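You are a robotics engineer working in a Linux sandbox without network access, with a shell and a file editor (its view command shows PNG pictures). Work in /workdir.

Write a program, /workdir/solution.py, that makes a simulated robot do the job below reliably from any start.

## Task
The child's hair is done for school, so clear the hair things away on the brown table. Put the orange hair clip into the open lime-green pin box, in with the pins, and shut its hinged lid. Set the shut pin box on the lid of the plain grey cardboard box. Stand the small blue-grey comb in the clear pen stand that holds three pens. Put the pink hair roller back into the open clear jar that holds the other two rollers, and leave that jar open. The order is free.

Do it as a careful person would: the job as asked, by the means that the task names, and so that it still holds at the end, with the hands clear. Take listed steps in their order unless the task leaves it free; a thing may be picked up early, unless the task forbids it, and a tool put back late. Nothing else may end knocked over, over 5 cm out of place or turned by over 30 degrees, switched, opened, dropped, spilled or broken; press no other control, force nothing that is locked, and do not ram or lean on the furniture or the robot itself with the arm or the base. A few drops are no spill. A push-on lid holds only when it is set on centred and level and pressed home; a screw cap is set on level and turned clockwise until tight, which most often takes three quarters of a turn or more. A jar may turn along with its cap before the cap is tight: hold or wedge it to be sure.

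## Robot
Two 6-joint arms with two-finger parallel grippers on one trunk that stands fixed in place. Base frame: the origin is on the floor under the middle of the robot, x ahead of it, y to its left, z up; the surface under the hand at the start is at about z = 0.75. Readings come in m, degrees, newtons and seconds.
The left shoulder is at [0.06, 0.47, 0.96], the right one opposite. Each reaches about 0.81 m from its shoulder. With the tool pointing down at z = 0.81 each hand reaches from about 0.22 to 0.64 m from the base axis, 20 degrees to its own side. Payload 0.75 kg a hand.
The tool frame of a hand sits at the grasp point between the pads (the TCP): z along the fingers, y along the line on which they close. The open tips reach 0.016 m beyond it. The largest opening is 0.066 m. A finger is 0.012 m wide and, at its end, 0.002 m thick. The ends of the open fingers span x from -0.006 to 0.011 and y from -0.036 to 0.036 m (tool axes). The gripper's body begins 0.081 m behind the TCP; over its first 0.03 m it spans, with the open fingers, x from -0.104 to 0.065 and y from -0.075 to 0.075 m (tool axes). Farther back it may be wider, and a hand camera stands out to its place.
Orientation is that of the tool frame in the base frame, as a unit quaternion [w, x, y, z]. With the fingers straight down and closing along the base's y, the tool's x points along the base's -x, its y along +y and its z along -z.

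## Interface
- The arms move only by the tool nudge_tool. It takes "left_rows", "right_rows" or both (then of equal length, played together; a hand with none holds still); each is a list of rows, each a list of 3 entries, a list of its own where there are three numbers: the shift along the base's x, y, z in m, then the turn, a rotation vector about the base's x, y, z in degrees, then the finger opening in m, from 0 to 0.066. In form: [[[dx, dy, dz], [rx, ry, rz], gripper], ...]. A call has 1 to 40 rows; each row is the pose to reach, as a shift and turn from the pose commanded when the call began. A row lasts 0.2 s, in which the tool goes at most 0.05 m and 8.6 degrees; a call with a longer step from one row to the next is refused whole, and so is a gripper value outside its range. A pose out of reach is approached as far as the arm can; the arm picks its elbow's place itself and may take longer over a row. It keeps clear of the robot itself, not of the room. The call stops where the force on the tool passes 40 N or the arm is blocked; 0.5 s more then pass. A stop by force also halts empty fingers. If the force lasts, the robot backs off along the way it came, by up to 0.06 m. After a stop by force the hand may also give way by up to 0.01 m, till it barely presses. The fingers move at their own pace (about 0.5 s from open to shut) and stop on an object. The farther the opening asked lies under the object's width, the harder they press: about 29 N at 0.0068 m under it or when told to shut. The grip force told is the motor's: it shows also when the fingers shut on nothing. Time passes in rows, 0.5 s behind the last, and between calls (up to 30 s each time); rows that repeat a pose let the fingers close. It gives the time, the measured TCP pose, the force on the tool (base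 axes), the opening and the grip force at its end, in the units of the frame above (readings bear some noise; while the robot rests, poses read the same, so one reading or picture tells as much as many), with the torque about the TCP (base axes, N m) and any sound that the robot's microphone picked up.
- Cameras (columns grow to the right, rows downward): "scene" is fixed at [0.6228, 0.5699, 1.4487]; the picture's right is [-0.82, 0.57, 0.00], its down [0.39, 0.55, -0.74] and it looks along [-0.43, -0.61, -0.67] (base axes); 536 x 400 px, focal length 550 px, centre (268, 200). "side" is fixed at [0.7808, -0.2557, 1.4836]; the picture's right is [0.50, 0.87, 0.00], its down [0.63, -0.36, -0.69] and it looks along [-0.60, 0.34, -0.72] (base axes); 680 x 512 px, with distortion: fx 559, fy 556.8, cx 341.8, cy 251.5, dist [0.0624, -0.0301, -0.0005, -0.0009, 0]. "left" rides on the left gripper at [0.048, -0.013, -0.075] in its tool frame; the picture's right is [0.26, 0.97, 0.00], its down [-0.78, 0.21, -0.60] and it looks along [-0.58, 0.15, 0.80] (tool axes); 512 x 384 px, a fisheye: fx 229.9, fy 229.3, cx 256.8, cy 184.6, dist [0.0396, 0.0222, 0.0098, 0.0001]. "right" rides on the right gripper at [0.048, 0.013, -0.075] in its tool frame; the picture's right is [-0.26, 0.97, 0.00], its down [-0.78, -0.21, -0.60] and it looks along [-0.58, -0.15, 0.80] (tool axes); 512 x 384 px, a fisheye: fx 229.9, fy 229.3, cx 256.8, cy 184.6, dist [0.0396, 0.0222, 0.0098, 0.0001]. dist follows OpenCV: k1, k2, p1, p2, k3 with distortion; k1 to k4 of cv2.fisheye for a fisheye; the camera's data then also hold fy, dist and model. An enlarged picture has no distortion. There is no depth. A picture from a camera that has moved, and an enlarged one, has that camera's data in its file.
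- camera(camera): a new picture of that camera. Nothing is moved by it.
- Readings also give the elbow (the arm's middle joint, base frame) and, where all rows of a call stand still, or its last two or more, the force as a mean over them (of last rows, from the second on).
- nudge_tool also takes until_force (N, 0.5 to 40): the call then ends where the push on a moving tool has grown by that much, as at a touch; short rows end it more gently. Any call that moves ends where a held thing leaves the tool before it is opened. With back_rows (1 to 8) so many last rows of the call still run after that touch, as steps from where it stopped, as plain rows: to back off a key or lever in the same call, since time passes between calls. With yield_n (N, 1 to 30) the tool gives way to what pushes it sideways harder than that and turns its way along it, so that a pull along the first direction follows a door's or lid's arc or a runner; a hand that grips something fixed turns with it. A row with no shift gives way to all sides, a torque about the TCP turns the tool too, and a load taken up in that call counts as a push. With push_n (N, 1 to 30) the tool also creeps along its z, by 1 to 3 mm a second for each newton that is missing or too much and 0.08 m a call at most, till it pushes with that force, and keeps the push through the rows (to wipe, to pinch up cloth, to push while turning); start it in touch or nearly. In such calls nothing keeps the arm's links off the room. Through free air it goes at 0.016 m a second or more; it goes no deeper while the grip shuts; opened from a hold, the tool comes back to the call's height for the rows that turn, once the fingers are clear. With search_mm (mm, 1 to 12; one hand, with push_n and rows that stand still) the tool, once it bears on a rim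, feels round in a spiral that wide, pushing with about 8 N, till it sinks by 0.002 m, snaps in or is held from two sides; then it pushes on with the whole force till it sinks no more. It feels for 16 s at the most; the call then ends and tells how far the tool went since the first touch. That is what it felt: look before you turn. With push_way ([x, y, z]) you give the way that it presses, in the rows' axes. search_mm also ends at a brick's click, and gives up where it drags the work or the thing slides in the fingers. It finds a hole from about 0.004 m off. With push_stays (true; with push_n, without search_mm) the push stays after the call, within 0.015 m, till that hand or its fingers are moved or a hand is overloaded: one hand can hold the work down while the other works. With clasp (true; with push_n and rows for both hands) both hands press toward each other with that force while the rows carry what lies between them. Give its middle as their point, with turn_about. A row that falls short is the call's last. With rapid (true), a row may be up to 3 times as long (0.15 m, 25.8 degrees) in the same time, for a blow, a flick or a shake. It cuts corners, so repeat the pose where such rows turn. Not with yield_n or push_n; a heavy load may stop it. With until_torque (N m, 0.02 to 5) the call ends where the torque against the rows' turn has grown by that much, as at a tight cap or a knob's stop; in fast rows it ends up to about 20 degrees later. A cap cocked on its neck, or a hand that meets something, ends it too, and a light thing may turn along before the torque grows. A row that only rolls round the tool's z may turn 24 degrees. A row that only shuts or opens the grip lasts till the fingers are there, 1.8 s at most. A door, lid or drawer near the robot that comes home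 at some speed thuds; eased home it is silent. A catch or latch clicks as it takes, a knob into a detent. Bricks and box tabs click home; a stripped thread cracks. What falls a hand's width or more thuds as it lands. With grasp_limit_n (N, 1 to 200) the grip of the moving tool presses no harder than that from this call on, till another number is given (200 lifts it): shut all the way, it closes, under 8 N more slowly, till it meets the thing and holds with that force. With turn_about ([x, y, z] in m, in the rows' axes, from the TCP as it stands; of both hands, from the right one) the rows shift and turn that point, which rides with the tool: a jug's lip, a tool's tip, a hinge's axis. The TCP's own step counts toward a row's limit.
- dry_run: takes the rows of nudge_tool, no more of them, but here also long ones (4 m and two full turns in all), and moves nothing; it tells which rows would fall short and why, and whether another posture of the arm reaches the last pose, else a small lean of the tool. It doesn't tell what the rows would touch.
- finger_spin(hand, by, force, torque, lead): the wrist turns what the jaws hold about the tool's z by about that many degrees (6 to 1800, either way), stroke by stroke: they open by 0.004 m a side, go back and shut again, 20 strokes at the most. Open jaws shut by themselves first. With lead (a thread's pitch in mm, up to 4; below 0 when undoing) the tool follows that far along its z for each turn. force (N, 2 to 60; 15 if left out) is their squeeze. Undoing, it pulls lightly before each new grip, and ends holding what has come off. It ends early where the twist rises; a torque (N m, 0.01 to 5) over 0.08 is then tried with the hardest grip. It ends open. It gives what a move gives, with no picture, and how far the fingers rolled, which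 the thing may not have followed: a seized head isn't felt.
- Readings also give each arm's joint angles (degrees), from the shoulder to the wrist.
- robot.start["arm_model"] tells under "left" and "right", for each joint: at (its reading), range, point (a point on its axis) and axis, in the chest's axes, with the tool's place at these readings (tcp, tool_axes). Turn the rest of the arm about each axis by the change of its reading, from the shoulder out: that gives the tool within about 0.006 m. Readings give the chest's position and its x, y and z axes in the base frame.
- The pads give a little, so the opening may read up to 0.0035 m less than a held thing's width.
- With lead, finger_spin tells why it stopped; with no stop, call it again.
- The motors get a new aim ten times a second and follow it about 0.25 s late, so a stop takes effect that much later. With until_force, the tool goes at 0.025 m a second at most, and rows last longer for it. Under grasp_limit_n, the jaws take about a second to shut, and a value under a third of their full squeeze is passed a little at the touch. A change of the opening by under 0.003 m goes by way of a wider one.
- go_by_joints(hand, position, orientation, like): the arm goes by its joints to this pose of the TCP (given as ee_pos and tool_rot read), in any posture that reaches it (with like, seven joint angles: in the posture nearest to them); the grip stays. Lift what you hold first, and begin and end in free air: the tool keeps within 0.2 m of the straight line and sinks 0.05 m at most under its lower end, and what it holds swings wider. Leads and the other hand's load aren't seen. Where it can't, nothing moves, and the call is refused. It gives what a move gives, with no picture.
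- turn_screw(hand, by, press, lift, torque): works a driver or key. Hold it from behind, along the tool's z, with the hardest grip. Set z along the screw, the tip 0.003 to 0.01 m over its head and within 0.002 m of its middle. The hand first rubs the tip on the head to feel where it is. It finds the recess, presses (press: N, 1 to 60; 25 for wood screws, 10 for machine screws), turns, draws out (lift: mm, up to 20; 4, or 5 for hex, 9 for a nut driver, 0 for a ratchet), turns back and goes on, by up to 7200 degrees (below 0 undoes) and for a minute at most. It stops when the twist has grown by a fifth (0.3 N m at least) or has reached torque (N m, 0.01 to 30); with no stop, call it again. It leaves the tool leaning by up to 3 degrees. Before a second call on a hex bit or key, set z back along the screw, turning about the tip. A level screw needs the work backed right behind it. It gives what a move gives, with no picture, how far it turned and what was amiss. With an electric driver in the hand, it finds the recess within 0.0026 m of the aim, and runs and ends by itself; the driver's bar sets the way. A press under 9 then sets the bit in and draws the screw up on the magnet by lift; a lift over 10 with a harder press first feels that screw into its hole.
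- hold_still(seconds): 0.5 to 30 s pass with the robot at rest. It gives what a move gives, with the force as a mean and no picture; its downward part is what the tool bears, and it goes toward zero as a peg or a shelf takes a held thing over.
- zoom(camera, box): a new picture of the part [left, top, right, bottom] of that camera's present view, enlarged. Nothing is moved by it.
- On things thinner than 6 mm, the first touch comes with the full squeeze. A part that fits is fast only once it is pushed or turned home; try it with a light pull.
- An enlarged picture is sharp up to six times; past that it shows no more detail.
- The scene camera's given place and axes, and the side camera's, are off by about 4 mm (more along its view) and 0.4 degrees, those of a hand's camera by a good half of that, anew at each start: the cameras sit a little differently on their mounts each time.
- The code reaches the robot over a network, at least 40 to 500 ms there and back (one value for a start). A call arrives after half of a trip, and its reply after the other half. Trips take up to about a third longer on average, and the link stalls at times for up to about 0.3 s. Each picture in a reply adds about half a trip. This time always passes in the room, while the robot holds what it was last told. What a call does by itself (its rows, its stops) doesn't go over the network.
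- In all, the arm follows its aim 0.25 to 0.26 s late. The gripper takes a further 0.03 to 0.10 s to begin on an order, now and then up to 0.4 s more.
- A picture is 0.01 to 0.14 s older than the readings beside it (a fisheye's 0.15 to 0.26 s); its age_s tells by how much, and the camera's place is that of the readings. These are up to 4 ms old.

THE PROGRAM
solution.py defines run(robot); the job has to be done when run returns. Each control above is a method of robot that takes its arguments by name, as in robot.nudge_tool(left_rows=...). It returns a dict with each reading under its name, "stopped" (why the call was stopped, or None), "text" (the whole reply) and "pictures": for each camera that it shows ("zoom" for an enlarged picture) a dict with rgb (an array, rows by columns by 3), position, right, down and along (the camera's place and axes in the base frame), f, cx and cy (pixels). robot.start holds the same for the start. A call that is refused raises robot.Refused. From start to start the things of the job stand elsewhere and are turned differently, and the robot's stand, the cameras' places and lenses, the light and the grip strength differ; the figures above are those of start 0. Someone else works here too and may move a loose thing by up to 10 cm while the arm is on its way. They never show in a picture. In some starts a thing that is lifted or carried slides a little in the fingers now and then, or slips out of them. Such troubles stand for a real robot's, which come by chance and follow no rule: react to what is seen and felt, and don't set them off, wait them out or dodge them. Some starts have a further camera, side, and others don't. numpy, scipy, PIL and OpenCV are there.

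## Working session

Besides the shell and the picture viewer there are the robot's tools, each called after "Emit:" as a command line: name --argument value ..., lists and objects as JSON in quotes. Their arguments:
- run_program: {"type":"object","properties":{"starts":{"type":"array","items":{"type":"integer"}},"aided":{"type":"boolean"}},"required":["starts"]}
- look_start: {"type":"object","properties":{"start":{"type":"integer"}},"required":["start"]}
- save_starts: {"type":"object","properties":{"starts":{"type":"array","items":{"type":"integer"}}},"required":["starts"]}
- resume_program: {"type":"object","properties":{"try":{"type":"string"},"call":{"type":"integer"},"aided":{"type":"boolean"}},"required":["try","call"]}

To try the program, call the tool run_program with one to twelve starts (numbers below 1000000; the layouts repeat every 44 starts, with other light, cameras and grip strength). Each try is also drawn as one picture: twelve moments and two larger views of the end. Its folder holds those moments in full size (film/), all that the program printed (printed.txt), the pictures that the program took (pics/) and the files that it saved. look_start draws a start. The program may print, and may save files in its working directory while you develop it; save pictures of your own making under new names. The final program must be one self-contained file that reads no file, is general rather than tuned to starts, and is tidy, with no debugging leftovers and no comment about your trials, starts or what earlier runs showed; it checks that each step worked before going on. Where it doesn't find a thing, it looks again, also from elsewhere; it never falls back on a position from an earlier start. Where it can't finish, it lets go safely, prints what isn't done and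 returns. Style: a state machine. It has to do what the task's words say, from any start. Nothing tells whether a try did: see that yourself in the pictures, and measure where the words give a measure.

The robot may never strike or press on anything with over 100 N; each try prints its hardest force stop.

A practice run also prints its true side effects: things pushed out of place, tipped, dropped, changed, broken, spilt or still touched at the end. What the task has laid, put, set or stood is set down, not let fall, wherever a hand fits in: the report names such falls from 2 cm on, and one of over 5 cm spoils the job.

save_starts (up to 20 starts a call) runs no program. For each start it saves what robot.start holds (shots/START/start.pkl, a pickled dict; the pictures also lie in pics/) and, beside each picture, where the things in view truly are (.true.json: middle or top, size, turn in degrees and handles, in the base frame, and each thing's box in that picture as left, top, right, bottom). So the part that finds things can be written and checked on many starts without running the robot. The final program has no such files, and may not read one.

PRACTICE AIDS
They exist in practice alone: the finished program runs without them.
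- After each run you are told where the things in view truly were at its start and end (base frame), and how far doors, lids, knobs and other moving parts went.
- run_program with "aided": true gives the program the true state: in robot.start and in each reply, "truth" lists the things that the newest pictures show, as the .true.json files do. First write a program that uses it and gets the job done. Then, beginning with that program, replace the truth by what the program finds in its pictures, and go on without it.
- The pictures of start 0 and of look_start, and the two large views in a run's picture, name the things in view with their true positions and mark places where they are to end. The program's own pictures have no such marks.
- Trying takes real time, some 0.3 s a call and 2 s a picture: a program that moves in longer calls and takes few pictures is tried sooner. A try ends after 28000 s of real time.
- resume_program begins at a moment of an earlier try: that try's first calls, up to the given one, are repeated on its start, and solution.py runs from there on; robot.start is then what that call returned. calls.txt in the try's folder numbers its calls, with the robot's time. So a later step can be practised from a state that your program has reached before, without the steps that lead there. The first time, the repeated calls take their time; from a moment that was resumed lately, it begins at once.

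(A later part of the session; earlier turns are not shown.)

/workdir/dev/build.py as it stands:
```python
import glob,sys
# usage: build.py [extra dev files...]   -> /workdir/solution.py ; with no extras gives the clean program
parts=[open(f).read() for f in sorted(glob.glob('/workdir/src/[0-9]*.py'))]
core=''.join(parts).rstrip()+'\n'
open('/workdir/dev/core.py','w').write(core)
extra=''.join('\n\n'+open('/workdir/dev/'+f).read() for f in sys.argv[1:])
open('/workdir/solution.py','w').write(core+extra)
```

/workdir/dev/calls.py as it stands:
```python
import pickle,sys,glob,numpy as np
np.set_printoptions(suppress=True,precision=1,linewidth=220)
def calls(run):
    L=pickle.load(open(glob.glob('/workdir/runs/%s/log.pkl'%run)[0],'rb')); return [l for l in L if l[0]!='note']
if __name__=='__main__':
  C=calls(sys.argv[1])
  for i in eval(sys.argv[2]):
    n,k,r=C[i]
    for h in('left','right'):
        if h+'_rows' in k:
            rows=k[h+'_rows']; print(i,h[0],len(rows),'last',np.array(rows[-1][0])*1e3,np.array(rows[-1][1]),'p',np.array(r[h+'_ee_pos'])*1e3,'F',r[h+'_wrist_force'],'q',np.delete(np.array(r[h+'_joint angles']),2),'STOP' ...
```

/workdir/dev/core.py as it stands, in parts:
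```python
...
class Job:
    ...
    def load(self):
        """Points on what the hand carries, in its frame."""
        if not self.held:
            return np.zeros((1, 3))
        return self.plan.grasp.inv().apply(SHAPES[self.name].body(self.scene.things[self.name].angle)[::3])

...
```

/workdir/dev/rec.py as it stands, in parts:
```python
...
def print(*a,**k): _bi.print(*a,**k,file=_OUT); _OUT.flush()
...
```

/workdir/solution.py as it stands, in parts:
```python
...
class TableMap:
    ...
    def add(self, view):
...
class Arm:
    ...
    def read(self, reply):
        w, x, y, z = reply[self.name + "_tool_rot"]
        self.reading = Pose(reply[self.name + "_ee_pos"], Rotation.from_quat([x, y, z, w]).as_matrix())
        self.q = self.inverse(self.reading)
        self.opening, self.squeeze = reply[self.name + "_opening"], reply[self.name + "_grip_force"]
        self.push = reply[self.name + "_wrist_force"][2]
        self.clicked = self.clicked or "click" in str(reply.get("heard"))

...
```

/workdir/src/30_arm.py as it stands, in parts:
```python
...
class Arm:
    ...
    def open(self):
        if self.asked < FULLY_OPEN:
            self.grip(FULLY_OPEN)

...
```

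```bash
cd /workdir/dev; sed -n 1,75p /workdir/runs/050_start129/out.txt | cut -c1-200
```

```text
== survey None call 0
  follow stand #25  [-0.   0.4] 0.5° q0.34 
  rings 2 [ 11.   11.  -15.1   4.4]
   pin box (451,-86) -115° q0.47 | grey box (564,128) 45° q0.52 | jar (422,71) 0° q0.38 | stand (344,177) 45° q0.34 | comb (247,36) 45° q0.47 | clip (553,-218) 179° q0.66 | roller (351,-48) 0° q0.43
== choose None call 25
  plan roller roller -> jar left 5.2 (351,-48,52) tilt 24 az -90 cam up => (426,59,73) tilt 24 az -75 cam up
== pick roller call 25
  follow roller #28  [0.  0.2] 0.0° q0.51 
  follow roller #32  [0.2 0.2] 0.0° q0.53 
  lowered #36 err [-0.3  0.5  1. ] 0.4°
  grip #38 21.0 z 51.5 17.2 
== deliver roller call 40
  hold #41  21.0 q 0.39 0.39 0.39 [ 0.1 -0.  -0.7] -1.6°
  placing jar (426,59,72) tilt 24 az -75 cam up rel [  4. -14.  21.] 0.0s
  hold #44  21.0 q 0.42 0.40 0.42 [-0.3  0.1 -0. ] -1.4°
  confirm jar True [ 0. -0.] q0.32
  placing jar (426,59,72) tilt 24 az -75 cam up rel [  4. -14.  21.] 0.0s
  lowered #54 err [-1.6  0.6 -1.4] 0.5°
== verify roller call 58
  follow jar #64  [-0.5  0.2] 0.0° q0.43 
  rings 3 [-14.6   4.4   2.8 -13.9  11.   10.8]
  stowed roller True
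== choose roller call 64
  plan comb comb -> stand left 3.3 (274,63,1) tilt 10 az -135 cam dn => (341,161,107) tilt 70 az 45 cam up
== pick comb call 64
  follow comb #67  [-0.2  0.5] 0.6° q0.49 
  follow comb #71  [-0.4 -0.2] -0.1° q0.52 
  touch #76 True z 1.0 F 10.7
  lowered #76 err [ 0.7 -0.6  0.1] 0.2°
  grip #79 28.2 z 1.2 18.3 
  look 80 True 0.49
== deliver comb call 81
  look 82 True 0.50
  hold #82  28.2 q 0.61 0.60 0.32 [-0.3  0.   0.9] -0.5°
  placing stand (341,162,109) tilt 70 az 45 cam up rel [-19.   -9.   69.8] 0.9s
  hold #85  28.2 q 0.54 0.57 0.31 [-0.3 -0.2  2. ] -0.9°
  confirm stand True [1.3 0.1] q0.36
  placing stand (366,189,102) tilt 80 az -137 cam up rel [21.5 -6.  62.8] 0.9s
Trouble: the left arm finds no clear way
== recover comb call 85
== deliver comb call 86
  hold #87  28.2 q 0.52 0.55 0.31 [ 0.  -0.2  1.4] -0.5°
  placing stand (366,189,102) tilt 80 az -137 cam up rel [21.5 -6.  62.8] 0.9s
Trouble: the left arm finds no clear way
== recover comb call 87
== deliver comb call 88
  hold #89  28.2 q 0.54 0.56 0.31 [-0.2 -0.2  1.9] -0.9°
  placing None (300,1,2) tilt 10 az 91 cam dn 2.8s
  hold #94  28.2 q 0.67 0.68 0.38 [ 0.4 -0.  -0.6] -0.3°
  touch #99 True z 2.0 F 11.1
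  lowered #99 err [1.5 0.3 0.4] 0.3°
== verify comb call 103
  follow comb #109  [-0.7 -0.5] -0.1° q0.51 
== choose comb call 109
  plan comb comb -> stand right 5.0 (301,2,1) tilt 10 az 90 cam dn => (336,172,107) tilt 70 az 88 cam up
== pick comb call 111
  follow comb #114  [-0.2  0.5] 0.1° q0.59 
  follow comb #118  [0.1 0.3] 0.3° q0.61 
  touch #123 True z 1.4 F 10.7
  lowered #123 err [-0.1 -0.7  0.5] 0.2°
  grip #126 28.3 z 1.6 18.5 
== deliver comb call 128
  hold #129  28.3 q 0.46 0.54 0.52 [-1.1 -0.5  2.6] 2.7°
  placing stand (337,173,109) tilt 70 az 88 cam up rel [-14.2  -1.4  69.8] 0.9s
  hold #133 SLID 28.3 q 0.30 0.52 0.49 [-2.  -0.4  3.2] 7.5°
  confirm stand True [-0.7 -0.1] q0.52
  placing stand (337,170,113) tilt 63 az 90 cam up rel [-14.2  -1.4  69.8] 0.9s
  hold #135  28.3 q 0.53 0.54 0.44 [-0.3  0.   0.8] 0.2°
  confirm stand True [-0.2 -0.9] q0.43
  placing stand (337,170,113) tilt 63 az 90 cam up rel [-14.2  -1.4  69.8] 0.9s
  lowered #141 err [ 0.3 -0.8  0.3] 0.1°
   >> #142-143 pen stand [-2. -3.  0.] yaw -45.0 -45.0 tilt 0
== verify comb call 145
  follow stand #151  [-2.2 -1.6] 0.2° q0.40 
  stowed comb True
```

```bash
cd /workdir/runs; for d in 03[5-9]_* 04[0-6]_* 050_*; do f=$d/out.txt; [ -f $f ] || continue; n=$(grep -c "left the tool" $f); s=$(grep -c "has slipped" $f); sl=$(grep -c "SLID" $f); if [ $n -gt 0 -o $s -gt 0 ]; then echo "$d left=$n slipped=$s slid=$sl :: $(grep -B3 -E 'left the tool|has slipped' $f | grep -E '^== ' | tr '\n' ';' | cut -c1-150)"; fi; done; ls -d 03[5-9]_* 04[0-6]_* 050_* | wc -l
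```

```text
035_start41 left=2 slipped=0 slid=3 :: == deliver comb call 78;
035_start43 left=2 slipped=0 slid=2 :: 
037_start5 left=2 slipped=0 slid=0 :: 
039_start60 left=2 slipped=0 slid=1 :: 
039_start74 left=2 slipped=0 slid=3 :: == deliver comb call 115;
040_start74 left=2 slipped=0 slid=0 :: == deliver comb call 303;
043_start100 left=2 slipped=0 slid=0 :: 
043_start101 left=2 slipped=0 slid=0 :: 
043_start97 left=2 slipped=0 slid=0 :: 
044_start115 left=2 slipped=0 slid=1 :: == deliver pin box call 168;== set_down pin box call 169;
045_start120 left=4 slipped=0 slid=0 :: == deliver pin box call 209;
045_start122 left=2 slipped=0 slid=0 :: 
045_start123 left=4 slipped=0 slid=0 :: == deliver comb call 125;
050_start66 left=3 slipped=1 slid=1 :: == deliver pin box call 172;== recover pin box call 173;== deliver pin box call 209;
050_start67 left=4 slipped=0 slid=0 :: == deliver pin box call 257;
77
```

```bash
cd /workdir/dev; cat x_trace.py; cat rec.py; cat rep.py; cat x_res.py
```

```text
# development only: traces the job
import time as _t
def _tr(cls,name,after):
    f=getattr(cls,name)
    def g(self,*a,**k):
        t0=_t.process_time(); r=f(self,*a,**k); after(self,r,_t.process_time()-t0,*a); return r
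    g.__name__=name; setattr(cls,name,g)
def _pp(P): return (np.array(P.p),np.array(P.R))
def _hd(H): z=H.R[:,2]; return '(%.0f,%.0f,%.0f) tilt %.0f az %.0f cam %s'%(*((H.p-TABLE*UP)*1e3),np.arccos(-z[2])/RAD,np.arctan2(z[1],z[0])/RAD,'up' if H.R[2,0]>0 else 'dn')
JOB=[]; JOBSTATE=['']; VERBOSE=False
for _n in('survey','choose','pick','deliver','shut','drag','verify','recover','set_down','finish'):
    def _mk(n,f):
        def g(self):
            JOB[:]=[self]; JOBSTATE[0]=n; _snap(self,n); print('==',n,self.name,'call',self.robot.n); note('state',name=n,thing=self.name,holder=self.holder)
            if n=='recover' and self.tries['trouble']>=STOP_AT: return None
            r=f(self)
            if n=='choose' and r!=self.finish:
                p=self.plan; print('  plan',self.step,self.name,'->',self.holder,p.arm.name,'%.1f'%p.cost,*([_hd(self.scene.pose(self.name)@p.grasp),'=>',_hd(p.place@p.grasp)] if p.grasp is not None else [_hd(p.place)]))
            if n=='survey': print('  ',' | '.join('%s (%.0f,%.0f) %.0f° q%.2f'%(k,*v.pose.p[:2]*1e3,v.pose.yaw/RAD,v.quality) for k,v in self.scene.things.items())); note('scene',points=np.float32(self.scene.points()))
            return r
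        g.__name__=n; return g
    setattr(Job,_n,_mk(_n,getattr(Job,_n)))
STOP_AT=11
def _look(self,v,dt):
    note('view',name='%s'%self.name,hand=self.arm.name,pose=_pp(v.pose),tool=_pp(self.arm.pose),ok=v.located,hidden=np.packbits(v.hidden),held=self.held and _pp(self.plan.grasp),n=self.robot.n,opening=self.arm.opening,
         things={k:(_pp(s.pose),s.angle) for k,s in self.scene.things.items()})
    if not v.located or max(MATCH)<0.52: print('  look',self.robot.n,v.located,'%.2f'%max(MATCH))
    if VERBOSE or (norm(JUMP[0][:3])>0.003 and self.tries['survey'] and self.name and JOBSTATE[0] in('pick','deliver','shut')): print('  jump #%d'%self.robot.n,JUMP[0][:3]*1e3,JUMP[0][3:]/RAD,'m%.2f'%max(MATCH),'elbow %.0f'%(self.arm.q[2]/RAD))
    MATCH.clear()
MATCH=[]; JUMP=[]
_al=Arm.locate
def _locate(self,view,table):
    q=self.inverse(view.pose @ (TIPS @ self.mount).inv()); b=self.true_pose(q); r=_al(self,view,table); d=b.step_to(self.pose); JUMP[:]=[d,b]; return r
Arm.locate=_locate
_tr(TableMap,'_align',lambda s,r,dt,*a:MATCH.append(r[2]))
_tr(Job,'look',_look)
_ff=Scene.follow
def _follow(self,name,views):
    b=self.things[name]; r=_ff(self,name,views); s=self.things[name]; d=b.pose.step_to(s.pose)
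    print('  follow',name,'#%d'%JOB[0].robot.n,'' if r else 'LOST',d[:2]*1e3,'%.1f° q%.2f'%(d[5]/RAD,s.quality),'lid %.1f'%(s.angle/RAD) if name=='pin box' else ''); return r
Scene.follow=_follow
_ch=Job.check_hold
def _check(self,view):
    look=self.held.look; SL.clear(); r=_ch(self,view)
    d=Pose().step_to(best_of(SL[1:]).pose@look.inv())
    print('  hold #%d'%self.robot.n,'' if r else 'SLID','%.1f'%(self.arm.opening*1e3),'q',*['%.2f'%s.quality for s in SL],d[:3]*1e3,'%.1f°'%(d[4]/RAD)); return r
SL=[]
_tr(Job,'sight_load',lambda s,r,dt,*a:SL.append(r))
_cf=Scene.confirm
def _confirm(self,name,view):
    b=self.things[name]; s=self.refit(name,[view],b); r=_cf(self,name,view); print('  confirm',name,r,(s.pose.p-b.pose.p)[:2]*1e3,'q%.2f'%s.quality); return r
Scene.confirm=_confirm
_tr(Scene,'is_stowed',lambda s,r,dt,n,v:print('  stowed',n,r,*([(s.pose(HOLDERS[n]).inv()@s.pose(n)).p*1e3,'q%.2f'%s.things[n].quality] if n in s.things and n in('clip','pin box') else [])))
_tr(Arm,'touch_down',lambda s,r,dt,h,f:print('  touch #%d'%s.robot.n,r,'z %.1f'%((s.pose.p[2]-TABLE)*1e3),'F',s.push))
Job.check_hold=_check
_tr(Job,'lower',lambda s,r,dt,hand,rise,*a:print('  lowered #%d'%s.robot.n,'err',(s.arm.pose.p-hand.p)*1e3,'%.1f°'%(norm(s.arm.pose.step_to(hand)[3:])/RAD)))
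_tr(Job,'plan_placing',lambda s,r,dt:print('  placing',s.holder,_hd(s.plan.place@s.plan.grasp),*(['rel',(s.scene.pose(s.holder).inv()@s.plan.place).p*1e3] if s.holder else []),'%.1fs'%dt))
_tk=Arm.take
def _take(self):
    n=self.robot.n; r=_tk(self); print('  grip #%d'%self.robot.n,'%.1f'%(r*1e3),'z %.1f'%((self.pose.p[2]-TABLE)*1e3),self.squeeze,'SLID regrip' if self.robot.n>n+3 else ''); return r
Arm.take=_take
_rl=Arm.release
def _release(self,o,w):
    n=self.robot.n; z=self.pose.p[2]; _rl(self,o,w)
    if self.robot.n>n+1: print('  SLID jam #%d-%d'%(n,self.robot.n),'rose %.1f'%((self.pose.p[2]-z)*1e3),'short %.1f'%((self.asked-self.opening)*1e3))
Arm.release=_release
_tr(Scene,'study_jar',lambda s,r,dt,v:print('  rings',r,np.ravel([c.mean(0)[:2]*1e3 for c in np.split(s.contents['jar'],r)]) if r>=2 else ''))

import pickle as _p, os as _os
class _P(_p.Pickler):
    def persistent_id(s,o):
        if isinstance(o,type) and globals().get(o.__name__) is o and o.__name__ not in('Counter',): return o.__name__
        if JOB and o is JOB[0].robot: return 'robot'
        if isinstance(o,Shape): return 'shape:'+[k for k in SHAPES if SHAPES[k] is o][0]
        if JOB and o is JOB[0].scene.table and s.lean: return 'table'
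class _U(_p.Unpickler):
    def persistent_load(s,n): return s.given[n] if n in s.given else SHAPES[n[6:]] if n.startswith('shape:') else globals()[n]
def _dump(o,f,lean):
    with open(f,'wb') as h: p=_P(h); p.lean=lean; p.dump(o)
def _load(f,**given):
    u=_U(open(f,'rb')); u.given=given; return u.load()
def _snap(job,state):
    k=job.tries['survey']
    if not _os.path.exists('table%d.pkl'%k): _dump(job.scene.table,'table%d.pkl'%k,False)
    _dump((job,state,k),'snap%d_%s.pkl'%(job.robot.n,state),True)
RESUME=None
def restore(robot,run,call,state):
    import glob; d='/workdir/runs/'+run
    job,state,k=_load('%s/snap%d_%s.pkl'%(d,call,state),robot=robot,table=None); job.held=getattr(job,'held',None); job.scene.latched=getattr(job.scene,'latched','lid' in job.done); job.scene.table=_load('%s/table%d.pkl'%(d,k)); robot.n=call; JOB[:]=[job]
    return job
def drive(job,state,until=None):
    while state and job.tries['trouble']<2*MOST_TROUBLES:
        try: state=state()
        except (Trouble,job.robot.Refused) as t: print('Trouble:',t); state=job.recover
        if until and until(job,state): break
def true(robot,*names):
    return ' '.join('%s %s'%(t['name'],np.array(t['centre'])*1e3) for t in robot.truth or [] if t['name'] in names)
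# development only: records every call, keeps prints out of the tool's reply
import pickle as _pk, time as _time, traceback as _tb, builtins as _bi
_OUT=open('out.txt','w')
def print(*a,**k): _bi.print(*a,**k,file=_OUT); _OUT.flush()
np.set_printoptions(suppress=True,precision=1,linewidth=200)
LOG=[]
def _pack(r):
    r=dict(r); r['pictures']={c:{**p,'rgb':cv2.imencode('.png',p['rgb'])[1]} for c,p in (r.get('pictures') or {}).items()}
    return r
class Rec:
    def __init__(s,robot): s._r=robot; s.start=robot.start; s.Refused=robot.Refused; s.n=0; s.truth=robot.start.get('truth'); LOG.append(('start',{},_pack(robot.start)))
    seen={}
    def watch(s,T):
        job=JOB and JOB[0]; busy={'roller':'hair roller','comb':'fine comb','clip':'orange hair clip','pin box':'pin box'}.get(job.name if job and job.held else None)
        for t in T:
            n,c=t['name'],np.array(t['centre'])*1e3
            if n in('pin box lid','orange hair clip jaw','hair pin','pen') or n==busy or (busy=='pin box' and 'clip' in n): s.seen.pop(n,None); continue
            if n=='hair roller':
                if t['foot_top_z'][0]>0.752 and t['tilt']<45: continue
            if n in s.seen and sum(u['name']==n for u in T)<(4 if n=='hair roller' else 2):
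                c0,t0,k=s.seen[n]
                if 2.5<norm(c-c0)<(110 if n in('fine comb','orange hair clip','pin box','hair roller','roller jar','pen stand','gift box lid') else 30) or abs(t.get('tilt',0)-t0.get('tilt',0))>8: print('   >> #%d-%d'%(k,s.n),n,c-c0,'yaw',t0.get('yaw'),t.get('yaw'),'tilt',t.get('tilt'))
                elif norm(c-c0)<=2.5: c=c0
            s.seen[n]=(c,t,s.n)
    def __getattr__(s,name):
        def call(**k):
            r=getattr(s._r,name)(**k); s.n+=1; LOG.append((name,k,_pack(r))); s.truth=r.get('truth') or s.truth
            if r.get('stopped'): print('   !! stopped',s.n,r['stopped'][:75],'e%.0f'%r['left_joint angles' if 'left_rows' in k else 'right_joint angles'][3])
            s.watch(r.get('truth') or [])
            for key in r:
                if 'sound' in key or 'hear' in key: print('   ~~',s.n,key,r[key])
                if 'out of reach' in key: print('   !! short',s.n,r[key])
            return r
        return call
def note(tag,**k): LOG.append(('note',tag,copy.deepcopy(k)))
_inner=run
def run(robot):
    t0=_time.time()
    try: _inner(Rec(robot))
    except BaseException: print(_tb.format_exc()); _bi.print('CRASH',_tb.format_exc().splitlines()[-1])
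    finally:
        print('real %.0f s, cpu %.0f s, calls %d'%(_time.time()-t0,_time.process_time(),sum(l[0]!='note' for l in LOG)))
        _pk.dump(LOG,open('log.pkl','wb'))
import sys,glob,re,numpy as np
def nums(s): return np.array([float(x) for x in re.findall(r'-?\d+\.?\d*',s)])
for a in sys.argv[1:]:
  for d in sorted(glob.glob('/workdir/runs/%s*'%(a if '_' in a else '%03d_'%int(a)))):
    print('#####',d.split('/')[-1]); looks=[]; pend=[]; tb=False
    for l in open(d+'/out.txt'):
        l=l.rstrip(); s=l.strip(); show=False
        if s.startswith('plan '):
            m=re.match(r'plan (.*?) (roller|comb|clip|pin box) -> (.*?) (left|right) (\S+) (.*)',s); t=re.findall(r'tilt (\d+)',m[6])
            pend.append('%s>%s %s%s'%(m[2],m[3].split()[0].replace('None','' if len(t)>1 else 'lid'),m[4][0],m[5])); continue
        if s.startswith('Traceback'): tb=True
        if s.startswith('real'): tb=False
        if tb or s.startswith(('Trouble','>>','!!','Not done','real')) or 'LOST' in s or 'SLID' in s or 'False' in s or 'thud' in s: show=True
        if s.startswith('lowered'): e=nums(s.split('err')[1]); show=np.abs(e[:2]).max()>2.6 or abs(e[2])>3.5
        if s.startswith('follow') and 'LOST' not in s: e=nums(s.split('[')[1]); show=np.hypot(*e[:2])>4 or e[3]<0.26
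        if s.startswith('look'): looks.append(s.split()[1]+('F' if 'False' in s else '')); show=False
        if s.startswith('confirm grey'): show=False
        if s.startswith('>>'):
            e=nums(s[s.index('['):]); show=np.linalg.norm(e[:3])>5.5 or (e[-1]>4 and 'comb' not in s and 'clip' not in s)
        if s.startswith('real'): s+=' looks '+' '.join(looks)
        if s.startswith('pin box (') or (s.count('|')>2): show=s.count('|')<6 or min(nums(' '.join(re.findall(r'q(\S+)',s))))<0.2
        if s.startswith('rings'): show=not s.startswith(('rings 2','rings 3'))
        if show and pend: print(' ',' | '.join(pend)); pend=[]
        if show: print('     ',re.sub(r'\s+',' ',s)[:150])

def run(robot):
    job=restore(robot,'046_start108',138,'pick')
    for a in job.arms: a.squeeze=0
    drive(job,job.pick,lambda j,s:s==j.choose)
    print([(t['name'],t['centre'],t['tilt']) for t in robot.truth if t['name']=='hair pin'])
STOP_AT=3
```

```bash
cd /workdir/dev; python3 - <<'E'
from calls import *
import os
for d in sorted(glob.glob('/workdir/runs/04[3-6]_*')+glob.glob('/workdir/runs/050_*')):
    if not os.path.exists(d+'/log.pkl'): print(d,'nolog'); continue
    L=pickle.load(open(d+'/log.pkl','rb')); C=[l for l in L if l[0]!='note']
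    thing=None; i=-1; out=[]; mx=0
    for l in L:
        if l[0]=='note':
            if l[1]=='state': thing=(l[2]['name'],l[2]['thing'])
            continue
        i+=1; n,k,r=l
        if r.get('stopped') and 'left the tool' in r['stopped']:
            h='left' if 'left_rows' in k else 'right'
            out.append('%s@%d %s z%.0f'%(thing,i,r['stopped'].split('(')[0][11:]+'/%d'%len(k[h+'_rows']),r[h+'_ee_pos'][2]*1e3-750))
        t=[t for t in r.get('truth') or [] if 'hair pin' in t['name']]
        if len(t)==3: last=[int(x.get('tilt',0)) for x in t]
    if out or max(last)>20: print(d.split('/')[-1],out,last)
E
```

```text
043_start100 ["('deliver', 'pin box')@170 row 9 /16 z96"] [5, 5, 5]
043_start101 ["('pick', 'pin box')@203 row 6 /6 z59"] [0, 0, 0]
043_start97 ["('pick', 'comb')@78 row 6 /6 z54"] [0, 0, 0]
044_start115 ["('set_down', 'pin box')@170 row 1 /1 z58"] [0, 0, 0]
045_start120 ["('deliver', 'pin box')@211 row 8 /22 z147", "('pick', 'pin box')@247 row 6 /6 z63"] [0, 0, 0]
045_start122 ["('pick', 'pin box')@255 row 6 /6 z57"] [0, 0, 0]
045_start123 ["('deliver', 'comb')@79 row 9 /34 z148", "('deliver', 'comb')@127 row 1 /30 z53"] [0, 0, 0]
050_start66 ["('recover', 'pin box')@174 row 1 /3 z63", "('deliver', 'pin box')@211 row 12 /25 z88"] [180, 0, 180]
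050_start67 ["('pick', 'pin box')@181 row 6 /6 z58", "('deliver', 'pin box')@259 row 10 /15 z102"] [0, 0, 0]
```

```bash
cd /workdir/dev; python3 vw.py 050_start66 171:0.12 173:0.12 208:0.12 210:0.12 2>&1 | tail -3
```

```text
(no output)
```

View /workdir/v/a.png

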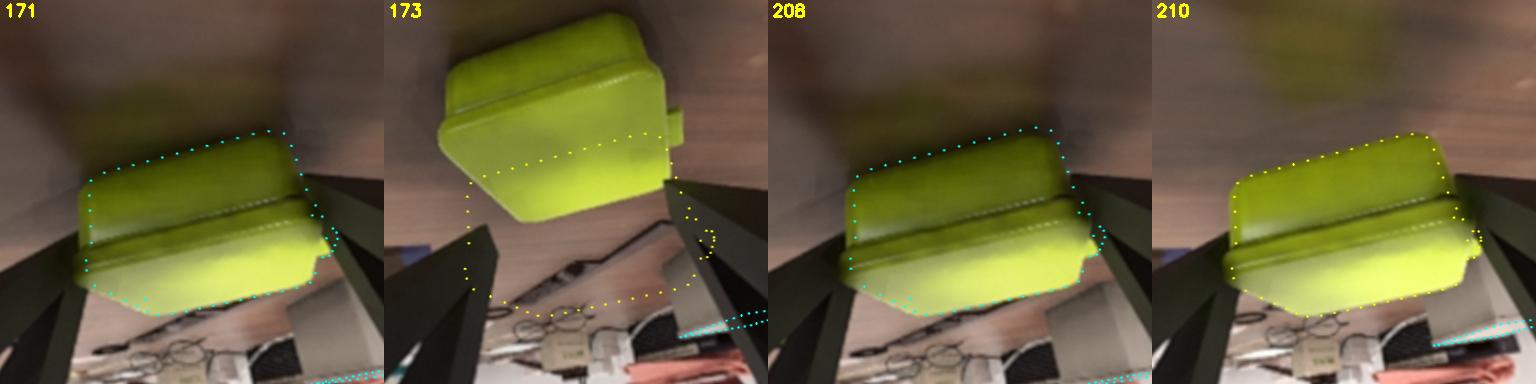

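```bash
cd /workdir/dev; python3 build.py; awk 'length>120{print FILENAME": "FNR": "length}' /workdir/src/*.py; python3 -m pyflakes /workdir/solution.py 2>&1 | head; python3 - <<'E'
import re,ast
s=open('/workdir/solution.py').read()
t=ast.parse(s)
names=set()
for n in ast.walk(t):
    if isinstance(n,(ast.FunctionDef,ast.ClassDef)): names.add(n.name)
    if isinstance(n,ast.Name) and isinstance(n.ctx,ast.Store): names.add(n.id)
    if isinstance(n,ast.Attribute) and isinstance(n.ctx,ast.Store): names.add(n.attr)
    if isinstance(n,ast.alias): names.add(n.asname or n.name)
for n in sorted(names):
    if len(re.findall(r'\b%s\b'%re.escape(n),s))<2: print('unused',n)
# unused args / locals
for f in ast.walk(t):
    if isinstance(f,ast.FunctionDef):
        st={n.id for n in ast.walk(f) if isinstance(n,ast.Name) and isinstance(n.ctx,ast.Store)}|{a.arg for a in f.args.args}
        ld={n.id for n in ast.walk(f) if isinstance(n,ast.Name) and isinstance(n.ctx,ast.Load)}
        u=st-ld-{'_','self'}
        if u: print(f.name,u)
E
cat ed.py; grep -n "located" /workdir/src/*.py
```

```text
/workdir/src/20_view.py: 262: 122
/workdir/src/30_arm.py: 198: 121
/workdir/src/50_sight.py: 92: 124
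/workdir/src/50_sight.py: 170: 122
/workdir/src/60_plan.py: 7: 121
/workdir/src/60_plan.py: 12: 124
/workdir/src/60_plan.py: 107: 127
/workdir/src/60_plan.py: 250: 121
/workdir/src/60_plan.py: 252: 127
/workdir/src/60_plan.py: 267: 125
/workdir/src/60_plan.py: 310: 123
/workdir/src/70_scene.py: 35: 122
/workdir/src/70_scene.py: 92: 123
/workdir/src/70_scene.py: 93: 123
/workdir/src/70_scene.py: 98: 129
/workdir/src/70_scene.py: 127: 125
/workdir/src/70_scene.py: 153: 130
/workdir/src/70_scene.py: 176: 122
/workdir/src/70_scene.py: 194: 122
/workdir/src/80_job.py: 11: 128
/workdir/src/80_job.py: 91: 122
/workdir/src/80_job.py: 92: 123
/workdir/src/80_job.py: 121: 124
/workdir/src/80_job.py: 136: 122
/workdir/src/80_job.py: 226: 122
/workdir/src/80_job.py: 233: 122
/workdir/src/80_job.py: 251: 127
/workdir/src/80_job.py: 262: 125
/workdir/src/80_job.py: 272: 121
/workdir/src/80_job.py: 279: 125
/workdir/src/80_job.py: 505: 122
python3.13: No module named pyflakes
unused __getitem__
unused __len__
unused __matmul__
candidates {'score'}
import glob
def edit(f,*pairs):
    f=glob.glob('/workdir/src/%s*.py'%f)[0] if f.isdigit() else f
    s=open(f).read()
    for a,b in pairs:
        assert s.count(a)==1,(f,s.count(a),a)
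        s=s.replace(a,b)
    open(f,'w').write(s)
def cut(f,a,b,new):
    f=glob.glob('/workdir/src/%s*.py'%f)[0]
    s=open(f).read(); assert s.count(a)==1,(f,s.count(a),a)
    i=s.index(a); j=s.index(b,i) if b else len(s)
    open(f,'w').write(s[:i]+new+s[j:])
/workdir/src/80_job.py:56:        view.located = self.arm.locate(view, self.scene.table)
/workdir/src/80_job.py:66:            if view.located:
```

```bash
cd /workdir/dev; cp -r ../src ../src_050; awk 'length>120{print FILENAME":"FNR":"$0}' /workdir/src/*.py | sed 's#/workdir/src/##'
```

```text
20_view.py:262:            found = self._align(view.at(self._search(view, texture, widen * (spread + pose_spread(0.001, 0.3)))), texture)
30_arm.py:198:        learnt, poses, slopes = self.errors, [self.camera(v.q) for v in views], [self._camera_slopes(v.q) for v in views]
50_sight.py:92:            steps = np.vstack([steps, np.repeat(steps, 300 // keep, 0) + random.normal(size=(300, count)) * spread * scale])
50_sight.py:170:    scores = sum(layer[tuple(np.int32(np.round(crossing(level) / cell + half)).T)] for layer, level in zip(votes, levels))
60_plan.py:7:                       [[-0.118, -0.025, -0.16], [0, 0.025, -0.103]], [[-0.038, -0.035, -0.29], [0.032, 0.035, -0.119]]])
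60_plan.py:12:                        grid([0.125], np.outer([1, -1], np.arange(0.41, 0.54, 0.02)).ravel(), np.arange(0.89, 1.05, 0.02))])
60_plan.py:107:        beside_tab = [spot(side * x, 0.0007, z) for side in (1, -1) for x, z in ((0.01, 0.005), (0.015, 0.008), (0.02, 0.011))]
60_plan.py:250:    hands, costs = pinches([[0, 0, 0, box.pose.yaw + k * np.pi / 6] for k in range(6)], range(-45, 46, 15), (-12, 0, 12))
60_plan.py:252:    costs = 0.5 * costs + lowering_cost(start, RISE, 0, np.vstack([points, box.pose.apply(SHAPES["pin box"].body(box.angle))]))
60_plan.py:267:    gaps = [room(pose.shifted(share * shifts), body, points[points[:, 2] < TABLE + 0.039]) for share in np.linspace(0, 1, 5)]
60_plan.py:310:    slants = [SLANTS[0] if leeway(q, SLANTS[0]) > 0.013 else max(SLANTS, key=lambda slant: leeway(q, slant)) for q in ends]
70_scene.py:35:    caps = np.max([level - blur(level, 5) for level in levels], 0) * table.covers(grid(xs, ys), 0.02).reshape(len(xs), -1)
70_scene.py:92:        return [Sighting(seen.pose @ standing(0, 0, quarter * np.pi / 2, 0) @ (ON_ITS_SIDE if lying else Pose()), angle, 0)
70_scene.py:93:                for seen in rough[:4] if seen.quality > 0.6 * rough[0].quality for quarter in quarters for angle in angles]
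70_scene.py:98:        return fit(views, shape, seen.pose, on_table(0.003, twist) * spread, seen.angle, 0 if self.latched else 6 * RAD * spread)
70_scene.py:127:                if norm((guess.pose.p - here.pose.p)[:2]) > 0.005 or here.quality < 1.3 * CONVINCING[name] or name == "clip"]
70_scene.py:153:        rough = [seen.pose @ standing(0, 0, yaw, 0) for seen in candidates(views, SHAPES[name], 2, holder.p, 0.025, TABLE + floor)
70_scene.py:176:        pens = [np.linspace(foot, top, 30)[:, None] + circle(PEN_RADIUS, 0)[::3] for foot, top in find_pens(views, stand)]
70_scene.py:194:        known = cKDTree(np.vstack([[0, 0, 0]] + [self.body(name) for name in self.things])[:, :2]).query(cells)[0] < 0.014
80_job.py:11:LOOKOUTS = ([(0.28, 0.08, -15), (0.51, 0.28, -90), (0.4, 0.24, -105)], [(0.4, 0.12, -45), (0.48, 0.2, -90), (0.28, 0.28, -105)])
80_job.py:91:        target, points = self.scene.pose(name).p * [1, 1, 0] + self.scene.body(name)[:, 2].max() * UP, self.scene.points()
80_job.py:92:        choices = {arm: [vantage(arm, target, 0.075, heading * RAD, points) for heading in (-60, 60)] for arm in self.arms}
80_job.py:121:        if not (self.scene.follow(name, [view]) or self.scene.follow(name, [view, self.fixed_view(self.picture("scene"))])):
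80_job.py:136:        """Makes sure that the thing is still held, and tells whether it sits as it did; if not, notes how it sits now."""
80_job.py:226:        ahead = [min((picking_costs(arm, onward, poses[i], points) + cost).min() for arm, cost in zip(self.arms, placing))
80_job.py:233:        """The best way to carry a thing: straight to its holder, or else over the table first; also gives that holder."""
80_job.py:251:        return plan_shutting(self.arms, self.scene.things["pin box"]._replace(pose=pose), self.scene.points("pin box", "clip"))
80_job.py:262:        free, hindered = (min(self.least_picking_cost("clip", self.scene.things["clip"], p), 100) for p in (others, crowded))
80_job.py:272:        hardest = max(choice[1].cost, shutting.cost, self.least_picking_cost("pin box", Sighting(box, 0.0, 1.0), others))
80_job.py:279:        """Chooses the place anew for the grip as it is, on the table if the holder is out of reach; gives the play there."""
80_job.py:505:        """For a load that hangs by a thread or has nowhere to go: lowers it straight down until it rests on something."""
```

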